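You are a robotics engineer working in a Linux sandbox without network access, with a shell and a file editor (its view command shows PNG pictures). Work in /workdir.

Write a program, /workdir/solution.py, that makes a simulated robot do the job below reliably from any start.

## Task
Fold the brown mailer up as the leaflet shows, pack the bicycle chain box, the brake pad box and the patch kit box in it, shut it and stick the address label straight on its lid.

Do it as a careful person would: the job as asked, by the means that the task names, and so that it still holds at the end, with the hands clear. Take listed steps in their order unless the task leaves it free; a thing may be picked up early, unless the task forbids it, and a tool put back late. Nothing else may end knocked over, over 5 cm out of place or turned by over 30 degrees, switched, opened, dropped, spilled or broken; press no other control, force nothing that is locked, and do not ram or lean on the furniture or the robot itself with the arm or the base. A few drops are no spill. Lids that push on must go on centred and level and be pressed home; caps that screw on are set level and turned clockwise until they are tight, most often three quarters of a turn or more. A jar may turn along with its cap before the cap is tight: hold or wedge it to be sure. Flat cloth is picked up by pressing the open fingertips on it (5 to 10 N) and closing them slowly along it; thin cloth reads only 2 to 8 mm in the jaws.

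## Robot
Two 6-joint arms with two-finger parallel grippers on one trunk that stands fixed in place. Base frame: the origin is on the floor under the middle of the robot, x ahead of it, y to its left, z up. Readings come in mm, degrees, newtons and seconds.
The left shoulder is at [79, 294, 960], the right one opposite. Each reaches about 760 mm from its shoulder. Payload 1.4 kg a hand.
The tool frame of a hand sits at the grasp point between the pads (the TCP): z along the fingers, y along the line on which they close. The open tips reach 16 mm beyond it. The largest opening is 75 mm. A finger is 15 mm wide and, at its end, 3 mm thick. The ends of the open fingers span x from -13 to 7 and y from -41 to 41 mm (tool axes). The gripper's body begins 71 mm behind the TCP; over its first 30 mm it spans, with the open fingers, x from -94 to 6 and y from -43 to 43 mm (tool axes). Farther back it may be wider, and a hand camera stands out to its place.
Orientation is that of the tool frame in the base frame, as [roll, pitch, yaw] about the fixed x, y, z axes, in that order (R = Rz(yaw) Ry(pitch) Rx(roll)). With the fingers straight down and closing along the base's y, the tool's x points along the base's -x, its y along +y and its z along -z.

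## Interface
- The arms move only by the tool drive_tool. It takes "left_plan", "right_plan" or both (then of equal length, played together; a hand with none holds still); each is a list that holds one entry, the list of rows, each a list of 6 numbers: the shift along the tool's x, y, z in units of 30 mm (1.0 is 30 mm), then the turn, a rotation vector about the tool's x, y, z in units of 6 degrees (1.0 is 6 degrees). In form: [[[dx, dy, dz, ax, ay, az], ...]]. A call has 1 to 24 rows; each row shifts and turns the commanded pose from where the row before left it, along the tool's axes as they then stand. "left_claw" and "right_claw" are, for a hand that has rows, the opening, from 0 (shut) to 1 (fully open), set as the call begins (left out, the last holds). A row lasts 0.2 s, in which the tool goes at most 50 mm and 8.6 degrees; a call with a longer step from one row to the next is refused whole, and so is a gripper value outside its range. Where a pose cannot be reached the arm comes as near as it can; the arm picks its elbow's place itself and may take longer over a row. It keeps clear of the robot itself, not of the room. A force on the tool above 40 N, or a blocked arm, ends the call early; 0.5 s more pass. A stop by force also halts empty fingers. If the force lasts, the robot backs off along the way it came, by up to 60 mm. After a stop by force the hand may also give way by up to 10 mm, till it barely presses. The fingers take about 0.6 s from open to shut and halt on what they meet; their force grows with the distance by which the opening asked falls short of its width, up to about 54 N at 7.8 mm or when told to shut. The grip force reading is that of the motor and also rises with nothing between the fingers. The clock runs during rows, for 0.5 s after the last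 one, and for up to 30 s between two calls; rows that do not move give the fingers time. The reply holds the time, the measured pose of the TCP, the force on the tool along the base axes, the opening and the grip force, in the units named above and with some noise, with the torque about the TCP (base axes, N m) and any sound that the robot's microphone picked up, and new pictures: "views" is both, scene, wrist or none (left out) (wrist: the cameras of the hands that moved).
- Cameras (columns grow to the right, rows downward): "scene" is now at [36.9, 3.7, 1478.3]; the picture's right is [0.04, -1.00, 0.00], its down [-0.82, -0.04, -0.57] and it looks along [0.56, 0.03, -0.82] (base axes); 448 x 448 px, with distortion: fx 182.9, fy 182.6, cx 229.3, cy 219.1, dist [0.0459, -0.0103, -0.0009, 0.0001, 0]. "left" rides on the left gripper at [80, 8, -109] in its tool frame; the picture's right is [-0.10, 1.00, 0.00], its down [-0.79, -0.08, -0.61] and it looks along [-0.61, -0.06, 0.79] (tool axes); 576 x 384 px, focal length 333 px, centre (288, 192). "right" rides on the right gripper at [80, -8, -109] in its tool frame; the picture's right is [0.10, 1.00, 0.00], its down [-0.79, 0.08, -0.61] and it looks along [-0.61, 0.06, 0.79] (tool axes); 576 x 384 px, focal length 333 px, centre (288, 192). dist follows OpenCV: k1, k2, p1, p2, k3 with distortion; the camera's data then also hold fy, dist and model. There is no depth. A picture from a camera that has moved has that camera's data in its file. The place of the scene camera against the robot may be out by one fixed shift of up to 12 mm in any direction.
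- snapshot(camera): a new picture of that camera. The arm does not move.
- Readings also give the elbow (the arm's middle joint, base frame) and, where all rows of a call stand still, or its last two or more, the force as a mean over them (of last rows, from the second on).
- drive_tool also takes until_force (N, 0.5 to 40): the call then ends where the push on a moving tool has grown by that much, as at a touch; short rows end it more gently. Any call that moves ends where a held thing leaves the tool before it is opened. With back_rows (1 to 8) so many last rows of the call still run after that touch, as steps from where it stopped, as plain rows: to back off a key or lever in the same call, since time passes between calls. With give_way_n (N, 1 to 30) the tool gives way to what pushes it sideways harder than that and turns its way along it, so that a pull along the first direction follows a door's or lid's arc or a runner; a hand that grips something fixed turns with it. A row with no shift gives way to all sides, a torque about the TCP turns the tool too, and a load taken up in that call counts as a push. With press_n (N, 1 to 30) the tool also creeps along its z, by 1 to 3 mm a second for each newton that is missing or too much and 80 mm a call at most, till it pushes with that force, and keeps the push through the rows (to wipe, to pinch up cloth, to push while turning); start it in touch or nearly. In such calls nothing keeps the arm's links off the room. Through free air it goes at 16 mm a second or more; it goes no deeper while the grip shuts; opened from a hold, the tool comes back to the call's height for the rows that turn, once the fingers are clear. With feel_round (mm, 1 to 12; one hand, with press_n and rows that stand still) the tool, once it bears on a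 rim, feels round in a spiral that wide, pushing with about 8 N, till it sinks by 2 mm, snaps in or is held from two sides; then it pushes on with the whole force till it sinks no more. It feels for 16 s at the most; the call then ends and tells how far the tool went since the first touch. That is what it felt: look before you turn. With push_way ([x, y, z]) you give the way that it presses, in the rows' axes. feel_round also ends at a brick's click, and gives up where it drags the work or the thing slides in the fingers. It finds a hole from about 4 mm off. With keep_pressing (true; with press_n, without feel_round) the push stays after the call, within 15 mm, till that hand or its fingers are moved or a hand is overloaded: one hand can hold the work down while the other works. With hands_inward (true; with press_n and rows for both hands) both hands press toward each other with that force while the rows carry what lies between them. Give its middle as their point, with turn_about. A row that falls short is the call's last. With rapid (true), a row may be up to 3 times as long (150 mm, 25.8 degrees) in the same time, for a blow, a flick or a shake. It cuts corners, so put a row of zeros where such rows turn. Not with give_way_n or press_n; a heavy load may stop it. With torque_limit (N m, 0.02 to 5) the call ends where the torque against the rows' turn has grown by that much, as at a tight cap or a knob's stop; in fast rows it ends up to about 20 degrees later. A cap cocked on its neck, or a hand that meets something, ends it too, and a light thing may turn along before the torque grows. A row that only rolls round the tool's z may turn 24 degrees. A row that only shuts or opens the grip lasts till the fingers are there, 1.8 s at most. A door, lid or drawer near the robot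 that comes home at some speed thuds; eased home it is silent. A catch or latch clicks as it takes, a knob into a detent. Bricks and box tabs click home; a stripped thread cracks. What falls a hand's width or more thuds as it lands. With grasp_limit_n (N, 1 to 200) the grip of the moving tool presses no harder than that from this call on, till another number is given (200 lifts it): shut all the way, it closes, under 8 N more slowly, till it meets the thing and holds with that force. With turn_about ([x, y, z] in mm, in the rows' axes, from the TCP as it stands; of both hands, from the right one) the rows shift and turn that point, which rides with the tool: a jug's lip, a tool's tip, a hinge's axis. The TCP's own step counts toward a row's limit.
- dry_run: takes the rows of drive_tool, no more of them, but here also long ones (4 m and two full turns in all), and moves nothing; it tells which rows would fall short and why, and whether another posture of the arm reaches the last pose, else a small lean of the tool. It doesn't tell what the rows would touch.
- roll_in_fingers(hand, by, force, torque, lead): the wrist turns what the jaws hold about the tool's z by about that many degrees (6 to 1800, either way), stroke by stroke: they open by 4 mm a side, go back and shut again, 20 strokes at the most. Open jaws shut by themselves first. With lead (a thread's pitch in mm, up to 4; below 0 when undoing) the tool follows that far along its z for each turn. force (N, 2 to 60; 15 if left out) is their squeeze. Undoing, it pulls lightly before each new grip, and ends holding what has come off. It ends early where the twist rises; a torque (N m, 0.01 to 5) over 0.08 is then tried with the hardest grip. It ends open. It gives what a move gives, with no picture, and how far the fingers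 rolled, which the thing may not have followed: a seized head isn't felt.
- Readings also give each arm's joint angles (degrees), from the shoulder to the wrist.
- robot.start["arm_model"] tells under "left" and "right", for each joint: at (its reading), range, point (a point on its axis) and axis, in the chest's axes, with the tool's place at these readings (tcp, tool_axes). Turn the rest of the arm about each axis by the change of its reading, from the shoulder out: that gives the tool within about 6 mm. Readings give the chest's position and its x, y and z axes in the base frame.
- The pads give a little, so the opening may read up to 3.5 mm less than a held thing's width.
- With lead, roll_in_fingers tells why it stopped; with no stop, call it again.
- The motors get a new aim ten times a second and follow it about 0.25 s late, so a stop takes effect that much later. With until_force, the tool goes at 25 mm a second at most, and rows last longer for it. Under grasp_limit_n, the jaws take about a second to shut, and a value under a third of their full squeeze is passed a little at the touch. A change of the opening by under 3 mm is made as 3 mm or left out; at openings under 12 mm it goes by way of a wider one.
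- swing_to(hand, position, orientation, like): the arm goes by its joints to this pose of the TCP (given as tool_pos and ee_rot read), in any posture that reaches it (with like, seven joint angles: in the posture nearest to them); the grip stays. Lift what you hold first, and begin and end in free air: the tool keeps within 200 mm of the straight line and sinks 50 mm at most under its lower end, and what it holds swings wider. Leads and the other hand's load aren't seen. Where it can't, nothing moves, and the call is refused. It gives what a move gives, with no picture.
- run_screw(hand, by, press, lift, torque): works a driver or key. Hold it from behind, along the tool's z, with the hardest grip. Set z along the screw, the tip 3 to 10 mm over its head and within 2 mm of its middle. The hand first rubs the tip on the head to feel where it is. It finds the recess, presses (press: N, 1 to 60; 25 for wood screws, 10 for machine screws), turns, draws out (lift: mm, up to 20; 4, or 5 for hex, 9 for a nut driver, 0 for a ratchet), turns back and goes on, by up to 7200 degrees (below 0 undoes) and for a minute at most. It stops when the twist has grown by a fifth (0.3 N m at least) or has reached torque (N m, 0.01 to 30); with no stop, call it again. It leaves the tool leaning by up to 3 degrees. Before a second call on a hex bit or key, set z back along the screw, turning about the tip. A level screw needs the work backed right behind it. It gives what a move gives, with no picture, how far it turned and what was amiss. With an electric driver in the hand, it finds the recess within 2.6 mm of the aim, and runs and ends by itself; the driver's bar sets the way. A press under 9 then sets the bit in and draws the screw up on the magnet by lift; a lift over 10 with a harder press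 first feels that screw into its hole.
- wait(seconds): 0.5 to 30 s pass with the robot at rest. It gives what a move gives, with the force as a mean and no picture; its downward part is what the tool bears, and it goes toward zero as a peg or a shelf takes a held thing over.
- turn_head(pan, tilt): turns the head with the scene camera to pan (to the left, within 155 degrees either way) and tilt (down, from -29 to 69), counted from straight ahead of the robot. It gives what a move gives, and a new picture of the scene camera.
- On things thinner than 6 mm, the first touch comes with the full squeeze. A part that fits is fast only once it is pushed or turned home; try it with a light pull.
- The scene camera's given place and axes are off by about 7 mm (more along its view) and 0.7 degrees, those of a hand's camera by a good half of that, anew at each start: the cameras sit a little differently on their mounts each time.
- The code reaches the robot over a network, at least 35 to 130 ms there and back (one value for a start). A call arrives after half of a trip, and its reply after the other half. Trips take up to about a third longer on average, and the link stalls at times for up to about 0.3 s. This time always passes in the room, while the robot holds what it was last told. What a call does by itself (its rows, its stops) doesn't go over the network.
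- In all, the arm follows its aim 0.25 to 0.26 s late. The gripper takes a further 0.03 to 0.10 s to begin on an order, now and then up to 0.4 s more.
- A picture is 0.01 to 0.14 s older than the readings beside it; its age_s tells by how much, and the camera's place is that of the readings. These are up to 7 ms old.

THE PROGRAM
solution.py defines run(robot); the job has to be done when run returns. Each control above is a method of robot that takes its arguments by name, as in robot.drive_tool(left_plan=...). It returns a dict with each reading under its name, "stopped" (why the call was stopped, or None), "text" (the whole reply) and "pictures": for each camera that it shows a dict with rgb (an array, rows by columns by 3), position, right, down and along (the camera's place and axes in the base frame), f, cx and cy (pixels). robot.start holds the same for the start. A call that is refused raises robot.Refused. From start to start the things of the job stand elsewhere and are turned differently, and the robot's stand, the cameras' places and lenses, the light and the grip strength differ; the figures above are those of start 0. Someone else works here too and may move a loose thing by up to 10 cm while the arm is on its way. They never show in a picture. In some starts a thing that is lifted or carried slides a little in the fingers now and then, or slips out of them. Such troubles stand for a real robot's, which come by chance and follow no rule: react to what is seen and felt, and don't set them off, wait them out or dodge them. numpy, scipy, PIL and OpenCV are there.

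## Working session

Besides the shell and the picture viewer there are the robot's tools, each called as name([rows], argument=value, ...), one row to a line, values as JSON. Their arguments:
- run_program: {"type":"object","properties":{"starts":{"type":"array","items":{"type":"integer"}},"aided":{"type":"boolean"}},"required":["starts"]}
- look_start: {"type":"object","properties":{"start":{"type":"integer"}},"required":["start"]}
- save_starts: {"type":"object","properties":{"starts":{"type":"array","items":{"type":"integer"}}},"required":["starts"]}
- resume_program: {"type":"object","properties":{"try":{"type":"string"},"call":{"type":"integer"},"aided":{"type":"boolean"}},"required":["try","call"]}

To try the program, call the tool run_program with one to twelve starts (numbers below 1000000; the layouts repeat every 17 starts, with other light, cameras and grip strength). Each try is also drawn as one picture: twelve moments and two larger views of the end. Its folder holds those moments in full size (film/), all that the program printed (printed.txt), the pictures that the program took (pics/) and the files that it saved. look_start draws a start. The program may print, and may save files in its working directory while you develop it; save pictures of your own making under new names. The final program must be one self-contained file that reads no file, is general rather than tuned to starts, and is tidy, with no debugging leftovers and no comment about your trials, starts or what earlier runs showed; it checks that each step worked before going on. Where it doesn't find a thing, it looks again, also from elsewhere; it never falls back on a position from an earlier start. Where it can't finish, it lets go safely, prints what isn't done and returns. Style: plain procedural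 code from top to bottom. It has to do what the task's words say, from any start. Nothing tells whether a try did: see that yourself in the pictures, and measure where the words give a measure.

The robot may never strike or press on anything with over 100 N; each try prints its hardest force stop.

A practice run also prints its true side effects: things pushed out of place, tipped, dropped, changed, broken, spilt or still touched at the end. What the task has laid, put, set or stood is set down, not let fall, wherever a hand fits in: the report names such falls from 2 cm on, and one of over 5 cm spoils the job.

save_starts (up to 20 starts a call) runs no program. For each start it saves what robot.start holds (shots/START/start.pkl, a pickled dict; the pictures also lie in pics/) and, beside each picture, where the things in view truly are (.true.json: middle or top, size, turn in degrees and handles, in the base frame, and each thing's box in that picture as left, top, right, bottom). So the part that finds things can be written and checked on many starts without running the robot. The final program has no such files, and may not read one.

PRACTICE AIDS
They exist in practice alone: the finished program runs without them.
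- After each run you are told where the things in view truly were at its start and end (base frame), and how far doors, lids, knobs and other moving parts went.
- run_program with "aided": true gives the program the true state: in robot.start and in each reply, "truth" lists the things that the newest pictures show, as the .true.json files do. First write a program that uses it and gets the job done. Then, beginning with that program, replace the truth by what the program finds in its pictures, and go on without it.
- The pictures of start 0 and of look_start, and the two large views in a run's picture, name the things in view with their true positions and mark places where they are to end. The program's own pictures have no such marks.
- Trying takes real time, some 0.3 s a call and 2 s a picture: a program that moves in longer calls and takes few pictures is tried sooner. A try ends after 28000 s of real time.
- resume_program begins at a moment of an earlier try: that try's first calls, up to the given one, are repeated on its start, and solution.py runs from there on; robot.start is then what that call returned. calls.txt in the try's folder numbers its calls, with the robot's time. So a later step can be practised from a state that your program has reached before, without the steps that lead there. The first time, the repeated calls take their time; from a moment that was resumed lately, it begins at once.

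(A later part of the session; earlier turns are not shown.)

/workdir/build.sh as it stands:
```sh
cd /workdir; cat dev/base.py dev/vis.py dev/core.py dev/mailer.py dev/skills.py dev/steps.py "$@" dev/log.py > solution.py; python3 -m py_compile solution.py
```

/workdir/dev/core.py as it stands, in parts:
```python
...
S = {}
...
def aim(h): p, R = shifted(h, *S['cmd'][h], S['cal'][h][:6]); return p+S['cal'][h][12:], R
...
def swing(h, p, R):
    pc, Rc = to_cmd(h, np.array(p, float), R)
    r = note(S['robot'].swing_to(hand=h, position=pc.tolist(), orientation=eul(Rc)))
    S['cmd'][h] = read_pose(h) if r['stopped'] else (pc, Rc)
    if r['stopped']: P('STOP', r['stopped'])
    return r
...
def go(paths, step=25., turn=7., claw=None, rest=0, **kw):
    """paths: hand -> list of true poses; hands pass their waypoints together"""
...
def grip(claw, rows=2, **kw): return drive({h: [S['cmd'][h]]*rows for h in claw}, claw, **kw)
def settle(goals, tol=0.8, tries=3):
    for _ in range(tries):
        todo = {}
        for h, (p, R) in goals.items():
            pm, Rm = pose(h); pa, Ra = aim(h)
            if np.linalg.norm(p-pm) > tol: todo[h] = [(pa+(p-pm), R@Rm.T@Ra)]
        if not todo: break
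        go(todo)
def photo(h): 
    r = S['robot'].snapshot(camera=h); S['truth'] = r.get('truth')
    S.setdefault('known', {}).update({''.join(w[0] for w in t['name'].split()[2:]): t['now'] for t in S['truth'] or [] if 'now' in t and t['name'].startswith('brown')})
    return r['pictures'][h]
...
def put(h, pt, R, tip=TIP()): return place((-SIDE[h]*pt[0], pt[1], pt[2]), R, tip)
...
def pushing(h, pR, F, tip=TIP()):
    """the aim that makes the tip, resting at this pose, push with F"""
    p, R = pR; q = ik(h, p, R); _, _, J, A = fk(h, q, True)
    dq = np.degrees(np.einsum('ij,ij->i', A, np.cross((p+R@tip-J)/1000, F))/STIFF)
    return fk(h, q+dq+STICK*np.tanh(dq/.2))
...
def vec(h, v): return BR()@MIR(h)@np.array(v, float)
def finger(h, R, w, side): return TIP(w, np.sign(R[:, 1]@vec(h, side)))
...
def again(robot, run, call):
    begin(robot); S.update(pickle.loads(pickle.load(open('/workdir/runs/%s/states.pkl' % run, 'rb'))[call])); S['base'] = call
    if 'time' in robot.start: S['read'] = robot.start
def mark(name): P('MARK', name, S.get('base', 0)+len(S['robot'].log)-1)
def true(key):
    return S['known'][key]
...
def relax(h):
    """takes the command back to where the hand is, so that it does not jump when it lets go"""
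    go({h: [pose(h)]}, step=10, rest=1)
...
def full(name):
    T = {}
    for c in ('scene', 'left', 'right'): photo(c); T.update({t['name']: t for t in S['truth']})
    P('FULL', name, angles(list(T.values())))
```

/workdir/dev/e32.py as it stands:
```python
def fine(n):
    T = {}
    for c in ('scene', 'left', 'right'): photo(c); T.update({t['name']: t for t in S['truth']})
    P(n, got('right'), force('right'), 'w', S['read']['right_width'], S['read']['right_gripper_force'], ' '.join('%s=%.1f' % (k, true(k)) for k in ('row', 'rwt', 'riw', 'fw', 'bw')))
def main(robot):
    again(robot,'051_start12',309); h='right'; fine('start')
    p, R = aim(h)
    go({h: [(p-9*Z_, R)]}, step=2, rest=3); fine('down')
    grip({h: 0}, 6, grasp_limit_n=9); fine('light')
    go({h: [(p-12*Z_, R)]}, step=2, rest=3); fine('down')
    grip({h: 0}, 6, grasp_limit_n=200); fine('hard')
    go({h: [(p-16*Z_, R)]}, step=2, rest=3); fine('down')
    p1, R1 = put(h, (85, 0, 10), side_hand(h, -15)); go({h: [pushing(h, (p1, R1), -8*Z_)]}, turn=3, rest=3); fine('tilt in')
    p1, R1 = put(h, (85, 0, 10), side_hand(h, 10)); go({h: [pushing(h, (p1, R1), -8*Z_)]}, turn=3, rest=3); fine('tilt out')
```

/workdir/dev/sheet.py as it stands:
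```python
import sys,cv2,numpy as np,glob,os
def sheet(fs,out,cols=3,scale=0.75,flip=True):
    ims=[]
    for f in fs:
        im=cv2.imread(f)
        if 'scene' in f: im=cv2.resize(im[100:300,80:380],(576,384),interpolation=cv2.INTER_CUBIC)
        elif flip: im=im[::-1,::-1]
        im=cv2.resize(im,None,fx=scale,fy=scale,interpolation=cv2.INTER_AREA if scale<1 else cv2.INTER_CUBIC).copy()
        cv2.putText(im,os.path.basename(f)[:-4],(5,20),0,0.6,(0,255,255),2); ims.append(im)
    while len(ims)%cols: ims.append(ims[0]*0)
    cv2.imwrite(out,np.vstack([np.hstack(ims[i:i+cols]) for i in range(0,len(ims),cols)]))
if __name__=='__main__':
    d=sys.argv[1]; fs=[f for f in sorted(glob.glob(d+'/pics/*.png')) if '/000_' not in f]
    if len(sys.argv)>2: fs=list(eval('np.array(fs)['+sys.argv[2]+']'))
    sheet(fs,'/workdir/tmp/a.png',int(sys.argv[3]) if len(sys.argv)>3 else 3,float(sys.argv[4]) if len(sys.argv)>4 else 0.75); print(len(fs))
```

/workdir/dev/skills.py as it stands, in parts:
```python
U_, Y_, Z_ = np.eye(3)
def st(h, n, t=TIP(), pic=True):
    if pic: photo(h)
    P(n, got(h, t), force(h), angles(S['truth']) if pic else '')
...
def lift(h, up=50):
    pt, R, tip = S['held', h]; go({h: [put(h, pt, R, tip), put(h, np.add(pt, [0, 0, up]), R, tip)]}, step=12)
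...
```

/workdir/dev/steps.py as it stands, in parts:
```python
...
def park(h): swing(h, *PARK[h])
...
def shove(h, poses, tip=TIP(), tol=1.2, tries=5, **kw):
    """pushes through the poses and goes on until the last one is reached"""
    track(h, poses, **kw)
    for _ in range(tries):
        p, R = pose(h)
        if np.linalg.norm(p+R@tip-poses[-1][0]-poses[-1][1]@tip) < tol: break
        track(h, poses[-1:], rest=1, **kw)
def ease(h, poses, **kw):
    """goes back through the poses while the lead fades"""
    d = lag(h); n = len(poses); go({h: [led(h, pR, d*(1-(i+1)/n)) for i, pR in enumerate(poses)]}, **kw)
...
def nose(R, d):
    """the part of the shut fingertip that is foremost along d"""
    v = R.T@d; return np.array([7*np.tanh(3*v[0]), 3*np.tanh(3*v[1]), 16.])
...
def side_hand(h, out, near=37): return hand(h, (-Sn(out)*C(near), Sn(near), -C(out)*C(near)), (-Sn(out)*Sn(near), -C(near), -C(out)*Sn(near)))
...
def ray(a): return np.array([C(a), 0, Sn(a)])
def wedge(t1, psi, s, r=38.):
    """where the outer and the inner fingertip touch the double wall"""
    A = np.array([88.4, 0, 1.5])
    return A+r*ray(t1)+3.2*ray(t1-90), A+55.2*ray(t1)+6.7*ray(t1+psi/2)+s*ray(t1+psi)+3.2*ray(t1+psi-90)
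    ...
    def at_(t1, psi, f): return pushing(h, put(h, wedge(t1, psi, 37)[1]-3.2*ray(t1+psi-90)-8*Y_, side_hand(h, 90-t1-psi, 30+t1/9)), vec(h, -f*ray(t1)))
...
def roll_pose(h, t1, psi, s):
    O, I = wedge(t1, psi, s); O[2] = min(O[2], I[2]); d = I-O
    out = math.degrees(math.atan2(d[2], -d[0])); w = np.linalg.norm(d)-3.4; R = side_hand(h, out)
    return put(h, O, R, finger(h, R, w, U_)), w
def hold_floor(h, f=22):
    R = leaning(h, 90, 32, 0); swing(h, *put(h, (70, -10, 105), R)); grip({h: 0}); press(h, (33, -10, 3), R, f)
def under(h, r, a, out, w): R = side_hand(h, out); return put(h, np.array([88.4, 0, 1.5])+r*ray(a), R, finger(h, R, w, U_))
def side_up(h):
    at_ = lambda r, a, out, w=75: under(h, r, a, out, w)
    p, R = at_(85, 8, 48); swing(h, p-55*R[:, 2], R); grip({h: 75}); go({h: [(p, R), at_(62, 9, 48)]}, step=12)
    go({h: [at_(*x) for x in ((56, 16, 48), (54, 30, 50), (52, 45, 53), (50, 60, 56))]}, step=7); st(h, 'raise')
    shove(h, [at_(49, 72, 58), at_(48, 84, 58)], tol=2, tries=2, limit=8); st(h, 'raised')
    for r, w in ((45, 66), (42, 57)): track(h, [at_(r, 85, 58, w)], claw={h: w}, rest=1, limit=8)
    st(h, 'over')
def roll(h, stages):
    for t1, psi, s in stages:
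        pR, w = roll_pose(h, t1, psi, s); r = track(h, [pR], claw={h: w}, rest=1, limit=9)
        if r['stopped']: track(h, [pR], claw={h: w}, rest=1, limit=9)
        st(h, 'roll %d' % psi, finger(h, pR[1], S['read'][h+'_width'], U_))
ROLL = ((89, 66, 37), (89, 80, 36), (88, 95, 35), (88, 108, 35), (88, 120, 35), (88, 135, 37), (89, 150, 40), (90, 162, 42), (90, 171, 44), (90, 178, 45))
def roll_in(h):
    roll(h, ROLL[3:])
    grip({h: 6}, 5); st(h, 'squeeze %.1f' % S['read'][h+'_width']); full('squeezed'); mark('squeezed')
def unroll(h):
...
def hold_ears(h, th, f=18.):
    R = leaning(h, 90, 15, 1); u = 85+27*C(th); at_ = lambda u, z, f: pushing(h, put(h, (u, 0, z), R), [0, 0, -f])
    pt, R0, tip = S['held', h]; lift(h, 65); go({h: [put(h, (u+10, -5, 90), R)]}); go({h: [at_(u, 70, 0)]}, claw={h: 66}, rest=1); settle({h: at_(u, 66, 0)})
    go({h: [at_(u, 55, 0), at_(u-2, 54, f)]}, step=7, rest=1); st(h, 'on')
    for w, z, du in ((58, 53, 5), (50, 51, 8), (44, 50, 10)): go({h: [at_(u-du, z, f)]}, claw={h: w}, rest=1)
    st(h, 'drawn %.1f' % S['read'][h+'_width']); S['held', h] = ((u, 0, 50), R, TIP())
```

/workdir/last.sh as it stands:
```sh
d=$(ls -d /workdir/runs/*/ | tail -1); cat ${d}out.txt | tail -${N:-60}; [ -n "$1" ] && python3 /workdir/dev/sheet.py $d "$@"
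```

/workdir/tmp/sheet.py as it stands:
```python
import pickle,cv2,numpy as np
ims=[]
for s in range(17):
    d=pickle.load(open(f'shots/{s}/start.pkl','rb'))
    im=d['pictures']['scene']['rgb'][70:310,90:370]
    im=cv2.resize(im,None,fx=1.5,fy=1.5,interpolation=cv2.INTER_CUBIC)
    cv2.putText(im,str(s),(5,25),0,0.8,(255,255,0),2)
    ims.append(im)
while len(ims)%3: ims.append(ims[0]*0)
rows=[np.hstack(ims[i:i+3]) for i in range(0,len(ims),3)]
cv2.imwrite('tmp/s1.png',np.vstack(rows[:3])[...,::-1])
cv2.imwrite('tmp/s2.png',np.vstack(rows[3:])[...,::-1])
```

View /workdir/tmp/a.png

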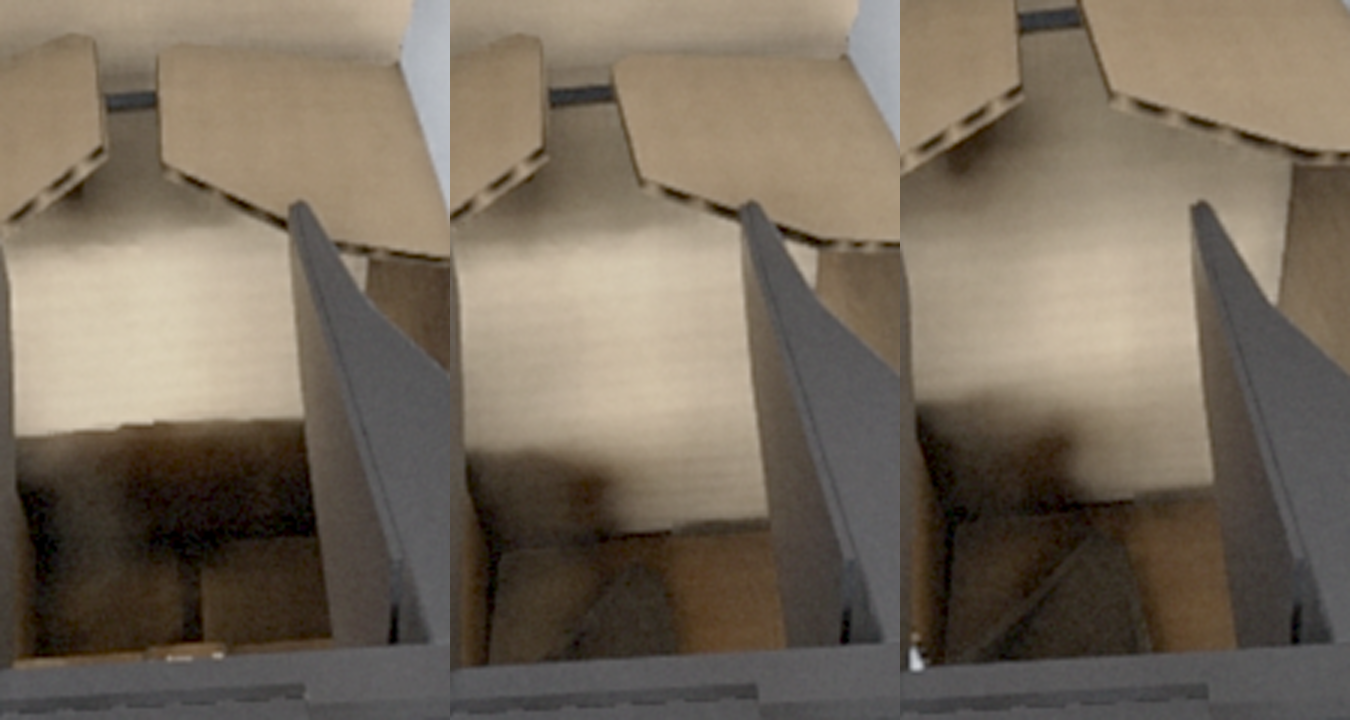

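```bash
cd /workdir; python3 - <<'E'
s=open('dev/e32.py').read()
s=s[:s.index('def main')].replace("('scene', 'left', 'right')","('right',)")+'''def main(robot):
    again(robot,'051_start12',304); h='right'; fine('start')
    for f in (4, 6, 8, 11, 15, 20):
        grip({h: 0}, 12, grasp_limit_n=f); fine('f%d' % f)
        if true('rwt') > 82: break
    mark('end'); photo('left')
'''
open('dev/e32.py','w').write(s)
E
sh build.sh dev/e32.py
```

```text
(no output)
```

resume_program(try="051_start12", call=304, aided=true)

```text
start 12: the program ran to its end; ended at 421 s after 14 calls; force stops 0; side effects: spares mailer left back ear is still touched; spares mailer right side is still touched; spares mailer right inner is still touched; picture: runs/053_start12/film.png
truly, at the start (base frame, mm): brown mailer middle [404.0, 88.0, 751.0], turned -74.0 degrees; bicycle chain box middle [394.0, 456.0, 760.0], turned -21.0 degrees; brown mailer inside top [408.0, 89.0, 753.0], turned -74.0 degrees; brake pad box middle [646.0, 288.0, 759.0], turned -110.0 degrees; patch kit box middle [405.0, -228.0, 760.0], turned 27.0 degrees; address label middle [615.0, -127.0, 826.0], turned -114.0 degrees; brown mailer left wall top middle [363.0, 229.0, 751.0], turned to -0.0 degrees (shut 90.0, open 0.0); brown mailer left inner wall middle [355.0, 258.0, 751.0], turned to -0.0 degrees (shut 90.0, open 0.0); brown mailer left outer wall middle [372.0, 199.0, 751.0], turned to -0.0 degrees (shut 90.0, open 0.0); brown mailer left front ear middle [302.0, 169.0, 751.0], turned to -0.0 degrees (shut 90.0, open 0.0); brown mailer right front ear middle [361.0, -35.0, 751.0], turned to -0.0 degrees (shut 90.0, open 0.0); brown mailer left back ear middle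 [447.0, 211.0, 751.0], turned to 0.0 degrees (shut 90.0, open 0.0); brown mailer front wall middle [331.0, 67.0, 751.0], turned to 0.0 degrees (shut 90.0, open 0.0); brown mailer right outer wall middle [436.0, -24.0, 751.0], turned to -0.0 degrees (shut 90.0, open 0.0); brown mailer right wall top middle [445.0, -53.0, 751.0], turned to -0.0 degrees (shut 90.0, open 0.0); brown mailer right inner wall middle [453.0, -82.0, 751.0], turned to -0.0 degrees (shut 90.0, open 0.0)
truly, at the end (base frame, mm): brown mailer middle [409.0, 88.0, 752.0], turned -92.0 degrees; bicycle chain box middle [394.0, 456.0, 760.0], turned -21.0 degrees; brown mailer inside top [413.0, 88.0, 753.0], turned -92.0 degrees; patch kit box middle [405.0, -228.0, 760.0], turned 27.0 degrees; address label middle [615.0, -127.0, 825.0], turned -114.0 degrees; brown mailer right outer wall middle [406.0, 0.0, 779.0], turned to 90.0 degrees (shut 90.0, open 0.0); brown mailer right inner wall middle [406.0, 6.0, 782.0], turned to 110.5 degrees (shut 90.0, open 0.0); brown mailer right front ear middle [379.0, 4.0, 777.0], turned to 89.5 degrees (shut 90.0, open 0.0); brown mailer right wall top middle [406.0, 3.0, 808.0], turned to 69.5 degrees (shut 90.0, open 0.0); brown mailer left back ear middle [444.0, 176.0, 780.0], turned to 78.8 degrees (shut 90.0, open 0.0); brown mailer left front ear middle [385.0, 180.0, 777.0], turned to 74.7 degrees (shut 90.0, open 0.0); brown mailer left outer wall middle [413.0, 204.0, 752.0], turned to 0.9 degrees (shut 90.0, open 0.0); brown mailer left lid wing middle [475.0, 183.0, 853.0], turned to -1.3 degrees (shut 90.0, open 0.0); brown mailer left wall top middle [414.0, 235.0, 753.0], turned to 0.3 degrees (shut 90.0, open 0.0); brown mailer front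 wall middle [361.0, 90.0, 779.0], turned to 91.2 degrees (shut 90.0, open 0.0); brown mailer right lid wing middle [468.0, -11.0, 853.0], turned to 0.1 degrees (shut 90.0, open 0.0)
truly, parts that move: brown mailer left wall top turns from 90 (shut) to 0 (open) degrees: -0 at the start, -0 to 0.3 on the way, 0.3 at the end; brown mailer left inner wall turns from 90 (shut) to 0 (open) degrees: -0 at the start, -0 to -0 on the way, -0 at the end; brown mailer left outer wall turns from 90 (shut) to 0 (open) degrees: -0 at the start, -0 to 1.1 on the way, 0.9 at the end; brown mailer left front ear turns from 90 (shut) to 0 (open) degrees: -0 at the start, -0 to 81.3 on the way, 74.7 at the end; brown mailer right front ear turns from 90 (shut) to 0 (open) degrees: -0 at the start, -0 to 92.6 on the way, 89.5 at the end; brown mailer left back ear turns from 90 (shut) to 0 (open) degrees: 0 at the start, 0 to 81.6 on the way, 78.8 at the end; brown mailer front wall turns from 90 (shut) to 0 (open) degrees: 0 at the start, 0 to 91.4 on the way, 91.2 at the end; brown mailer right outer wall turns from 90 (shut) to 0 (open) degrees: -0 at the start, -0 to 90.8 on the way, 90 at the end
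```

```bash
cd /workdir; N=80 sh last.sh
```

```text
start [80.7  0.9 15.6] [ 1.4 -0.6 -1.1] w 11.5 1.7 row=89.7 rwt=70.6 riw=106.5 fw=91.2 bw=73.4
f4 [81.   1.1 15.5] [ 1.3  0.5 -1.6] w 9.1 7.0 row=90.0 rwt=69.5 riw=110.5 fw=91.2 bw=73.4
f6 [81.1  1.1 15.5] [ 2.2 -0.3 -1. ] w 9.1 6.6 row=90.0 rwt=69.5 riw=110.5 fw=91.2 bw=73.4
f8 [81.   1.1 15.5] [ 1.6 -0.1 -1.7] w 9.1 6.5 row=90.0 rwt=69.5 riw=110.5 fw=91.2 bw=73.4
f11 [81.1  1.1 15.5] [ 1.4  0.4 -1.5] w 9.1 6.9 row=90.0 rwt=69.5 riw=110.5 fw=91.2 bw=73.4
f15 [81.2  1.1 15.5] [-0.   0.6 -2.8] w 8.8 16.7 row=90.0 rwt=69.5 riw=110.5 fw=91.2 bw=73.4
f20 [81.4  1.2 15.8] [ 0.8  0.7 -1. ] w 8.8 16.9 row=90.0 rwt=69.5 riw=110.5 fw=91.2 bw=73.4
MARK end 317
```

```bash
cd /workdir
python3 - <<'E'
s=open('dev/steps.py').read()
s=s.replace("def under(h,",'''def side_hem(h):
    R = side_hand(h, 45); at_ = lambda t1, psi: put(h, wedge(t1, psi, 35)[1], R, nose(R, vec(h, ray(t1+psi+90))))
    p = at_(8, 36)[0]; swing(h, p-50*R[:, 2], R); grip({h: 0}); go({h: [(p, R)]}, step=12)
    go({h: [at_(*x) for x in ((16, 60), (21, 85), (18, 105), (13, 120))]}, step=7); shove(h, [at_(11, 130)], tol=2, tries=2, limit=6); st(h, 'hem'); S['robot'].wait(seconds=2)
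    ease(h, [at_(*x) for x in ((13, 115), (14, 95), (12, 72))], step=8); p = at_(12, 60)[0]; go({h: [(p, R), (p-50*R[:, 2], R)]}); st(h, 'free')
def under(h,''')
s=s.replace("p, R = at_(85, 8, 48); swing(h, p-55*R[:, 2], R); grip({h: 75}); go({h: [(p, R), at_(62, 9, 48)]}, step=12)","p, R = at_(70, 9, 48); swing(h, p-75*R[:, 2], R); grip({h: 75}); go({h: [(p, R), at_(60, 9, 48)]}, step=12)")
s=s.replace("ROLL = ((89, 66, 37), (89, 80, 36), (88, 95, 35), (88, 108, 35), (88, 120, 35), (88, 135, 37), (89, 150, 40), (90, 162, 42), (90, 171, 44), (90, 178, 45))",
 "ROLL = ((89, 80, 36), (88, 95, 35), (88, 112, 35), (88, 125, 35), (88, 138, 36), (89, 150, 37), (90, 162, 38), (90, 172, 38))")
s=s.replace("    return put(h, O, R, finger(h, R, w, U_)), w","    return put(h, O-4*Y_, R, finger(h, R, w, U_)), w")
s=s.replace("""    grip({h: 6}, 5); st(h, 'squeeze""","""    grip({h: 0}, 10, grasp_limit_n=9); st(h, 'squeeze""")
s=s.replace("((58, 53, 5), (50, 51, 8), (44, 50, 10))","((58, 53, 5), (51, 51, 8), (46, 50, 10))")
open('dev/steps.py','w').write(s)
E
cat > dev/e31.py <<'E'
def main(robot):
    again(robot,'049_start12',254)
    side_hem('right'); mark('hem')
    side_up('right'); mark('sideup')
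    roll('right',ROLL[:3]); mark('straddled')
    if true('riw')+true('rwt') < 85: return
    hold_ears('left',81); mark('ears')
    roll_in('right')
E
sh build.sh dev/e31.py
```

```text
(no output)
```

resume_program(try="049_start12", call=254, aided=true)

```text
start 12: the program ran to its end; ended at 414 s after 56 calls; force stops 0; side effects: spares mailer left front ear is still touched; spares mailer left back ear is still touched; spares mailer right side is still touched; spares mailer right inner is still touched; picture: runs/054_start12/film.png
truly, at the start (base frame, mm): brown mailer middle [404.0, 88.0, 751.0], turned -74.0 degrees; bicycle chain box middle [394.0, 456.0, 760.0], turned -21.0 degrees; brown mailer inside top [408.0, 89.0, 753.0], turned -74.0 degrees; brake pad box middle [646.0, 288.0, 759.0], turned -110.0 degrees; patch kit box middle [405.0, -228.0, 760.0], turned 27.0 degrees; address label middle [615.0, -127.0, 826.0], turned -114.0 degrees; brown mailer left wall top middle [363.0, 229.0, 751.0], turned to -0.0 degrees (shut 90.0, open 0.0); brown mailer left inner wall middle [355.0, 258.0, 751.0], turned to -0.0 degrees (shut 90.0, open 0.0); brown mailer left outer wall middle [372.0, 199.0, 751.0], turned to -0.0 degrees (shut 90.0, open 0.0); brown mailer left front ear middle [302.0, 169.0, 751.0], turned to -0.0 degrees (shut 90.0, open 0.0); brown mailer right front ear middle [361.0, -35.0, 751.0], turned to -0.0 degrees (shut 90.0, open 0.0); brown mailer left back ear middle [447.0, 211.0, 751.0], turned to 0.0 degrees (shut 90.0, open 0.0); brown mailer front wall middle [331.0, 67.0, 751.0], turned to 0.0 degrees (shut 90.0, open 0.0); brown mailer right outer wall middle [436.0, -24.0, 751.0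], turned to -0.0 degrees (shut 90.0, open 0.0); brown mailer right wall top middle [445.0, -53.0, 751.0], turned to -0.0 degrees (shut 90.0, open 0.0); brown mailer right inner wall middle [453.0, -82.0, 751.0], turned to -0.0 degrees (shut 90.0, open 0.0)
truly, at the end (base frame, mm): brown mailer middle [411.0, 88.0, 751.0], turned -91.0 degrees; bicycle chain box middle [394.0, 456.0, 760.0], turned -21.0 degrees; brown mailer inside top [415.0, 88.0, 753.0], turned -91.0 degrees; patch kit box middle [405.0, -228.0, 760.0], turned 27.0 degrees; address label middle [615.0, -127.0, 825.0], turned -114.0 degrees; brown mailer right inner wall middle [410.0, 14.0, 781.0], turned to 75.5 degrees (shut 90.0, open 0.0); brown mailer right wall top middle [410.0, 3.0, 807.0], turned to 87.4 degrees (shut 90.0, open 0.0); brown mailer right outer wall middle [410.0, -1.0, 779.0], turned to 89.9 degrees (shut 90.0, open 0.0); brown mailer right front ear middle [382.0, 3.0, 777.0], turned to 89.5 degrees (shut 90.0, open 0.0); brown mailer left back ear middle [442.0, 179.0, 778.0], turned to 71.4 degrees (shut 90.0, open 0.0); brown mailer left front ear middle [384.0, 180.0, 777.0], turned to 70.7 degrees (shut 90.0, open 0.0); brown mailer left lid wing middle [467.0, 184.0, 854.0], turned to -1.3 degrees (shut 90.0, open 0.0); brown mailer left outer wall middle [413.0, 204.0, 752.0], turned to 1.2 degrees (shut 90.0, open 0.0); brown mailer left wall top middle [413.0, 234.0, 753.0], turned to 0.3 degrees (shut 90.0, open 0.0); brown mailer right lid wing middle [463.0, -10.0, 854.0], turned to 0.1 degrees (shut 90.0, open 0.0); brown mailer front wall middle [362.0, 88.0, 779.0], turned to 90.9 degrees (shut 90.0, open 0.0)
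truly, parts that move: brown mailer left wall top turns from 90 (shut) to 0 (open) degrees: -0 at the start, -0 to 0.3 on the way, 0.3 at the end; brown mailer left inner wall turns from 90 (shut) to 0 (open) degrees: -0 at the start, -0 to -0 on the way, -0 at the end; brown mailer left outer wall turns from 90 (shut) to 0 (open) degrees: -0 at the start, -0 to 1.2 on the way, 1.2 at the end; brown mailer left front ear turns from 90 (shut) to 0 (open) degrees: -0 at the start, -0 to 81.3 on the way, 70.7 at the end; brown mailer right front ear turns from 90 (shut) to 0 (open) degrees: -0 at the start, -0 to 89.5 on the way, 89.5 at the end; brown mailer left back ear turns from 90 (shut) to 0 (open) degrees: 0 at the start, 0 to 81.6 on the way, 71.4 at the end; brown mailer front wall turns from 90 (shut) to 0 (open) degrees: 0 at the start, 0 to 90.9 on the way, 90.9 at the end; brown mailer right outer wall turns from 90 (shut) to 0 (open) degrees: -0 at the start, -0 to 90 on the way, 89.9 at the end
```

```bash
cd /workdir; N=80 sh last.sh
```

```text
hem [122.1   6.4  47.2] [-2.3  0.3 -1.6] bw=73 fw=81 lbe=82 lfe=81 rbe=83 rfe=79 riw=22 row=22 rwt=89 B[408  84 751] -93 t0
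free [193.1 -24.2  76.5] [ 1.3 -1.8  1.9] bw=73 fw=81 lbe=82 lfe=81 rfe=79 riw=14 row=14 rwt=50 B[408  84 751] -93 t0
MARK hem 264
raise [113.9   0.9  54.9] [-8.8  1.6 -3.1] bw=73 fw=81 lbe=82 lfe=81 rbe=83 rfe=79 riw=14 row=26 rwt=50 B[408  84 751] -93 t0
raised [67.   2.1 94. ] [-1.   1.6 -3.9] bw=73 fw=80 lbe=82 lfe=81 rbe=90 rfe=89 riw=14 row=89 rwt=53 B[411  87 751] -91 t0
over [82.  -5.2 52.9] [-0.4  0.6 -0.9] bw=73 fw=80 lbe=82 lfe=81 rbe=83 rfe=85 riw=17 row=73 rwt=64 B[411  87 751] -91 t0
MARK sideup 277
roll 80 [91.8 -5.3 35.2] [-1.7 -0.3  2.2] bw=73 fw=80 lbe=82 lfe=81 rbe=88 rfe=88 riw=17 row=85 rwt=71 B[411  87 751] -91 t0
roll 95 [91.3 -3.2 41.2] [-1.2  0.8  0.5] bw=73 fw=80 lbe=82 lfe=81 rbe=88 rfe=88 riw=18 row=86 rwt=72 B[411  87 751] -91 t0
roll 112 [90.8 -2.4 47.2] [-2.   1.3 -1.6] bw=73 fw=80 lbe=82 lfe=81 rbe=91 rfe=89 riw=24 row=87 rwt=74 B[411  87 751] -91 t0
MARK straddled 283
on [94.1  2.  54.2] [ -0.8   0.  -18.4] fw=86 lbe=74 lfe=72 rbe=91 rfe=89 riw=23 row=86 rwt=76 B[411  88 752] -91 t0
drawn 45.8 [94.1 -1.6 50.5] [ -2.7  -0.5 -18.3] lbe=73 lfe=72 rbe=89 rfe=89 riw=22 row=86 rwt=76 B[411  88 751] -91 t0
MARK ears 295
roll 125 [87.7 -0.4 42.1] [-1.3  1.2 -1.8] lbe=73 lfe=72 rbe=89 rfe=89 riw=22 row=89 rwt=95 B[411  88 751] -91 t0
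roll 138 [87.4 -1.1 41. ] [ 0.4 -0.3 -2. ] lbe=72 lfe=72 rbe=89 rfe=89 riw=28 row=90 rwt=98 B[411  88 751] -91 t0
roll 150 [88.7 -0.1 33.7] [ 1.9  0.2 -2.7] lbe=72 lfe=71 rbe=89 rfe=89 riw=46 row=90 rwt=98 B[411  88 751] -91 t0
roll 162 [88.4 -0.1 29.1] [ 1.8 -0.2 -8.8] lbe=72 lfe=71 rbe=89 rfe=89 riw=61 row=89 rwt=98 B[411  88 751] -91 t0
roll 172 [87.4 -0.1 27.4] [ -0.8   1.3 -10. ] lbe=72 lfe=71 rbe=90 rfe=90 riw=76 row=90 rwt=87 B[411  88 751] -91 t0
squeeze 17.8 [77.  -0.1 27.7] [ -1.4   2.1 -10.6] lbe=71 lfe=71 rbe=90 rfe=90 riw=76 row=90 rwt=87 B[411  88 751] -91 t0
FULL squeezed fw=91 lbe=71 lfe=71 rbe=90 rfe=90 riw=76 row=90 rwt=87 B[411  88 751] -91 t0
MARK squeezed 310
```

```bash
cd /workdir; python3 - <<'E'
s=open('dev/e32.py').read()
s=s[:s.index('def main')]+'''def main(robot):
    again(robot,'054_start12',310); h='right'; fine('start')
    relax(h); fine('relaxed')
    for f in (20, 30, 200):
        grip({h: 0}, 8, grasp_limit_n=f); fine('f%d' % f)
    mark('end')
    grip({h: 14}, 5); fine('open'); grip({h: 22}, 5); fine('open'); mark('open')
'''
open('dev/e32.py','w').write(s)
E
sh build.sh dev/e32.py
```

```text
(no output)
```

resume_program(try="054_start12", call=310, aided=true)

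```text
start 12: the program ran to its end; ended at 428 s after 13 calls; force stops 0; side effects: spares mailer left front ear is still touched; spares mailer left back ear is still touched; picture: runs/055_start12/film.png
truly, at the start (base frame, mm): brown mailer middle [404.0, 88.0, 751.0], turned -74.0 degrees; bicycle chain box middle [394.0, 456.0, 760.0], turned -21.0 degrees; brown mailer inside top [408.0, 89.0, 753.0], turned -74.0 degrees; brake pad box middle [646.0, 288.0, 759.0], turned -110.0 degrees; patch kit box middle [405.0, -228.0, 760.0], turned 27.0 degrees; address label middle [615.0, -127.0, 826.0], turned -114.0 degrees; brown mailer left wall top middle [363.0, 229.0, 751.0], turned to -0.0 degrees (shut 90.0, open 0.0); brown mailer left inner wall middle [355.0, 258.0, 751.0], turned to -0.0 degrees (shut 90.0, open 0.0); brown mailer left outer wall middle [372.0, 199.0, 751.0], turned to -0.0 degrees (shut 90.0, open 0.0); brown mailer left front ear middle [302.0, 169.0, 751.0], turned to -0.0 degrees (shut 90.0, open 0.0); brown mailer right front ear middle [361.0, -35.0, 751.0], turned to -0.0 degrees (shut 90.0, open 0.0); brown mailer left back ear middle [447.0, 211.0, 751.0], turned to 0.0 degrees (shut 90.0, open 0.0); brown mailer front wall middle [331.0, 67.0, 751.0], turned to 0.0 degrees (shut 90.0, open 0.0); brown mailer right outer wall middle [436.0, -24.0, 751.0], turned to -0.0 degrees (shut 90.0, open 0.0); brown mailer right wall top middle [445.0, -53.0, 751.0], turned to -0.0 degrees (shut 90.0, open 0.0); brown mailer right inner wall middle [453.0, -82.0, 751.0], turned to -0.0 degrees (shut 90.0, open 0.0)
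truly, at the end (base frame, mm): brown mailer middle [409.0, 87.0, 753.0], turned -92.0 degrees; bicycle chain box middle [394.0, 456.0, 760.0], turned -21.0 degrees; brown mailer inside top [413.0, 87.0, 754.0], turned -92.0 degrees; patch kit box middle [405.0, -228.0, 760.0], turned 27.0 degrees; address label middle [615.0, -127.0, 825.0], turned -114.0 degrees; brown mailer right inner wall middle [407.0, 6.0, 784.0], turned to 103.8 degrees (shut 90.0, open 0.0); brown mailer right wall top middle [407.0, 2.0, 810.0], turned to 75.2 degrees (shut 90.0, open 0.0); brown mailer right outer wall middle [407.0, -1.0, 782.0], turned to 89.7 degrees (shut 90.0, open 0.0); brown mailer right front ear middle [380.0, 3.0, 779.0], turned to 89.4 degrees (shut 90.0, open 0.0); brown mailer right back ear middle [435.0, 1.0, 781.0], turned to 89.4 degrees (shut 90.0, open 0.0); brown mailer left back ear middle [443.0, 180.0, 778.0], turned to 65.9 degrees (shut 90.0, open 0.0); brown mailer left front ear middle [383.0, 181.0, 777.0], turned to 66.9 degrees (shut 90.0, open 0.0); brown mailer left lid wing middle [466.0, 183.0, 854.0], turned to -1.3 degrees (shut 90.0, open 0.0); brown mailer left outer wall middle [413.0, 203.0, 752.0], turned to 1.0 degrees (shut 90.0, open 0.0); brown mailer left wall top middle [414.0, 233.0, 752.0], turned to 0.3 degrees (shut 90.0, open 0.0); brown mailer right lid wing middle [459.0, -10.0, 857.0], turned to 0.1 degrees (shut 90.0, open 0.0)
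truly, parts that move: brown mailer left wall top turns from 90 (shut) to 0 (open) degrees: -0 at the start, -0 to 0.3 on the way, 0.3 at the end; brown mailer left inner wall turns from 90 (shut) to 0 (open) degrees: -0 at the start, -0 to -0 on the way, -0 at the end; brown mailer left outer wall turns from 90 (shut) to 0 (open) degrees: -0 at the start, -0 to 2.2 on the way, 1 at the end; brown mailer left front ear turns from 90 (shut) to 0 (open) degrees: -0 at the start, -0 to 81.3 on the way, 66.9 at the end; brown mailer right front ear turns from 90 (shut) to 0 (open) degrees: -0 at the start, -0 to 90 on the way, 89.4 at the end; brown mailer left back ear turns from 90 (shut) to 0 (open) degrees: 0 at the start, 0 to 81.6 on the way, 65.9 at the end; brown mailer front wall turns from 90 (shut) to 0 (open) degrees: 0 at the start, 0 to 86.4 on the way, 86.4 at the end; brown mailer right outer wall turns from 90 (shut) to 0 (open) degrees: -0 at the start, -0 to 90.4 on the way, 89.7 at the end
```

```bash
cd /workdir; N=80 sh last.sh
```

```text
start [77.2 -0.2 27.6] [-0.9  1.2 -9.4] w 17.8 12.9 row=89.9 rwt=87.4 riw=75.5 fw=90.9 bw=73.3
relaxed [75.8  0.1 29.8] [-1.7  1.3 -0.8] w 17.8 12.6 row=89.8 rwt=87.4 riw=75.7 fw=90.9 bw=73.3
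f20 [75.8  0.1 29.8] [-2.   1.6 -1. ] w 17.5 16.1 row=89.9 rwt=86.4 riw=77.0 fw=90.9 bw=73.3
f30 [75.8  0.2 30.1] [-2.6  1.3 -2.2] w 17.1 25.9 row=90.3 rwt=83.7 riw=80.5 fw=90.9 bw=73.3
f200 [77.3  0.1 33. ] [-2.8  2.9 -4.3] w 12.9 54.7 row=90.4 rwt=72.7 riw=98.3 fw=90.9 bw=73.3
MARK end 319
open [80.8 -2.1 31.8] [-0.6  0.3  0.5] w 13.6 0.1 row=89.7 rwt=74.3 riw=104.7 fw=90.9 bw=73.3
open [78.7 -1.  32.5] [ 0.9  0.1 -0.6] w 21.7 0.0 row=89.7 rwt=75.2 riw=103.9 fw=90.9 bw=73.3
MARK open 323
```

```bash
cd /workdir; python3 - <<'E'
s=open('dev/steps.py').read()
s+='''def seat(h, f=20.):
    R = side_hand(h, 12, 20); at_ = lambda z, f: pushing(h, put(h, (83, -3, z), R, nose(R, -Z_)), [0, 0, -f])
    go({h: [at_(85, 0)]}, claw={h: 0}); settle({h: at_(68, 0)}); go({h: [at_(60, 0), at_(58, f/2)]}, step=6, rest=1); st(h, 'seat')
    go({h: [at_(58, f)]}, step=6, rest=3); st(h, 'seat'); go({h: [at_(60, 0), at_(100, 0)]}, step=10); st(h, 'seated')
'''
open('dev/steps.py','w').write(s)
s=open('dev/e32.py').read()
s=s[:s.index('def main')]+'''def main(robot):
    again(robot,'055_start12',323); h='right'
    p, R = aim(h); go({h: [(p-60*R[:, 2], R)]}); fine('free')
    seat(h); fine('seated'); mark('seated')
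    park(h); lift('left',40); park('left'); full('end'); mark('end')
'''
open('dev/e32.py','w').write(s)
E
sh build.sh dev/e32.py
```

```text
(no output)
```

resume_program(try="055_start12", call=323, aided=true)

```text
start 12: the program ran to its end; ended at 448 s after 19 calls; force stops 0; side effects: none; picture: runs/056_start12/film.png
truly, at the start (base frame, mm): brown mailer middle [404.0, 88.0, 751.0], turned -74.0 degrees; bicycle chain box middle [394.0, 456.0, 760.0], turned -21.0 degrees; brown mailer inside top [408.0, 89.0, 753.0], turned -74.0 degrees; brake pad box middle [646.0, 288.0, 759.0], turned -110.0 degrees; patch kit box middle [405.0, -228.0, 760.0], turned 27.0 degrees; address label middle [615.0, -127.0, 826.0], turned -114.0 degrees; brown mailer left wall top middle [363.0, 229.0, 751.0], turned to -0.0 degrees (shut 90.0, open 0.0); brown mailer left inner wall middle [355.0, 258.0, 751.0], turned to -0.0 degrees (shut 90.0, open 0.0); brown mailer left outer wall middle [372.0, 199.0, 751.0], turned to -0.0 degrees (shut 90.0, open 0.0); brown mailer left front ear middle [302.0, 169.0, 751.0], turned to -0.0 degrees (shut 90.0, open 0.0); brown mailer right front ear middle [361.0, -35.0, 751.0], turned to -0.0 degrees (shut 90.0, open 0.0); brown mailer left back ear middle [447.0, 211.0, 751.0], turned to 0.0 degrees (shut 90.0, open 0.0); brown mailer front wall middle [331.0, 67.0, 751.0], turned to 0.0 degrees (shut 90.0, open 0.0); brown mailer right outer wall middle [436.0, -24.0, 751.0], turned to -0.0 degrees (shut 90.0, open 0.0); brown mailer right wall top middle [445.0, -53.0, 751.0], turned to -0.0 degrees (shut 90.0, open 0.0); brown mailer right inner wall middle [453.0, -82.0, 751.0], turned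 to -0.0 degrees (shut 90.0, open 0.0)
truly, at the end (base frame, mm): brown mailer middle [410.0, 86.0, 751.0], turned -91.0 degrees; bicycle chain box middle [394.0, 456.0, 760.0], turned -21.0 degrees; brown mailer inside top [414.0, 85.0, 753.0], turned -91.0 degrees; brake pad box middle [646.0, 288.0, 759.0], turned -110.0 degrees; patch kit box middle [405.0, -228.0, 760.0], turned 27.0 degrees; address label middle [615.0, -127.0, 825.0], turned -114.0 degrees; brown mailer left front ear middle [383.0, 179.0, 777.0], turned to 67.8 degrees (shut 90.0, open 0.0); brown mailer left inner wall middle [413.0, 262.0, 753.0], turned to -0.0 degrees (shut 90.0, open 0.0); brown mailer left wall top middle [413.0, 232.0, 752.0], turned to 0.3 degrees (shut 90.0, open 0.0); brown mailer left lid wing middle [471.0, 181.0, 854.0], turned to -1.2 degrees (shut 90.0, open 0.0); brown mailer left outer wall middle [412.0, 202.0, 752.0], turned to 0.9 degrees (shut 90.0, open 0.0); brown mailer left back ear middle [443.0, 177.0, 779.0], turned to 69.0 degrees (shut 90.0, open 0.0); brown mailer front wall middle [361.0, 87.0, 779.0], turned to 91.2 degrees (shut 90.0, open 0.0); brown mailer tuck flap middle [476.0, 84.0, 924.0], turned to -0.0 degrees (shut 90.0, open 0.0); brown mailer lid middle [468.0, 84.0, 853.0], turned to -1.3 degrees (shut 90.0, open 0.0); brown mailer back wall middle [461.0, 85.0, 779.0], turned to 85.1 degrees (shut 90.0, open 0.0)
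truly, parts that move: brown mailer left wall top turns from 90 (shut) to 0 (open) degrees: -0 at the start, -0 to 0.3 on the way, 0.3 at the end; brown mailer left inner wall turns from 90 (shut) to 0 (open) degrees: -0 at the start, -0 to -0 on the way, -0 at the end; brown mailer left outer wall turns from 90 (shut) to 0 (open) degrees: -0 at the start, -0 to 4.4 on the way, 0.9 at the end; brown mailer left front ear turns from 90 (shut) to 0 (open) degrees: -0 at the start, -0 to 70.7 on the way, 67.8 at the end; brown mailer right front ear turns from 90 (shut) to 0 (open) degrees: -0 at the start, -0 to 90 on the way, 89.4 at the end; brown mailer left back ear turns from 90 (shut) to 0 (open) degrees: 0 at the start, 0 to 71.4 on the way, 69 at the end; brown mailer front wall turns from 90 (shut) to 0 (open) degrees: 0 at the start, 0 to 91.4 on the way, 91.2 at the end; brown mailer right outer wall turns from 90 (shut) to 0 (open) degrees: -0 at the start, -0 to 90.4 on the way, 89.6 at the end
```

```bash
cd /workdir; N=80 sh last.sh
```

```text
free [ 77.2 -37.4  71.7] [ 2.4 -2.   0. ] w 21.7 0.0 row=89.7 rwt=75.7 riw=103.3 fw=91.4 bw=73.3
seat [97.3 -6.6 43.6] [-1.4  0.3 -7.7] lbe=65 lfe=66 rfe=89 riw=101 row=90 rwt=78 B[409  86 751] -92 t0
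seat [133.9 -44.7  -1. ] [ 0.2 -1.6 -3.3] bw=88 lbe=65 lfe=67 rfe=89 riw=101 row=90 rwt=78 B[409  86 752] -92 t0
seated [82.5  1.3 97.1] [-0.3 -0.5  0.7] lbe=66 lfe=67 low=4 riw=100 row=90 rwt=79 B[410  86 758] -91 t4
seated [82.5  1.3 97.1] [-0.3 -0.5  0.7] w 0.0 46.3 row=89.6 rwt=79.0 riw=100.1 fw=91.4 bw=88.2
MARK seated 336
FULL end bw=85 fw=91 lbe=69 lfe=68 rwt=80 B[410  86 751] -91 t0
MARK end 342
```

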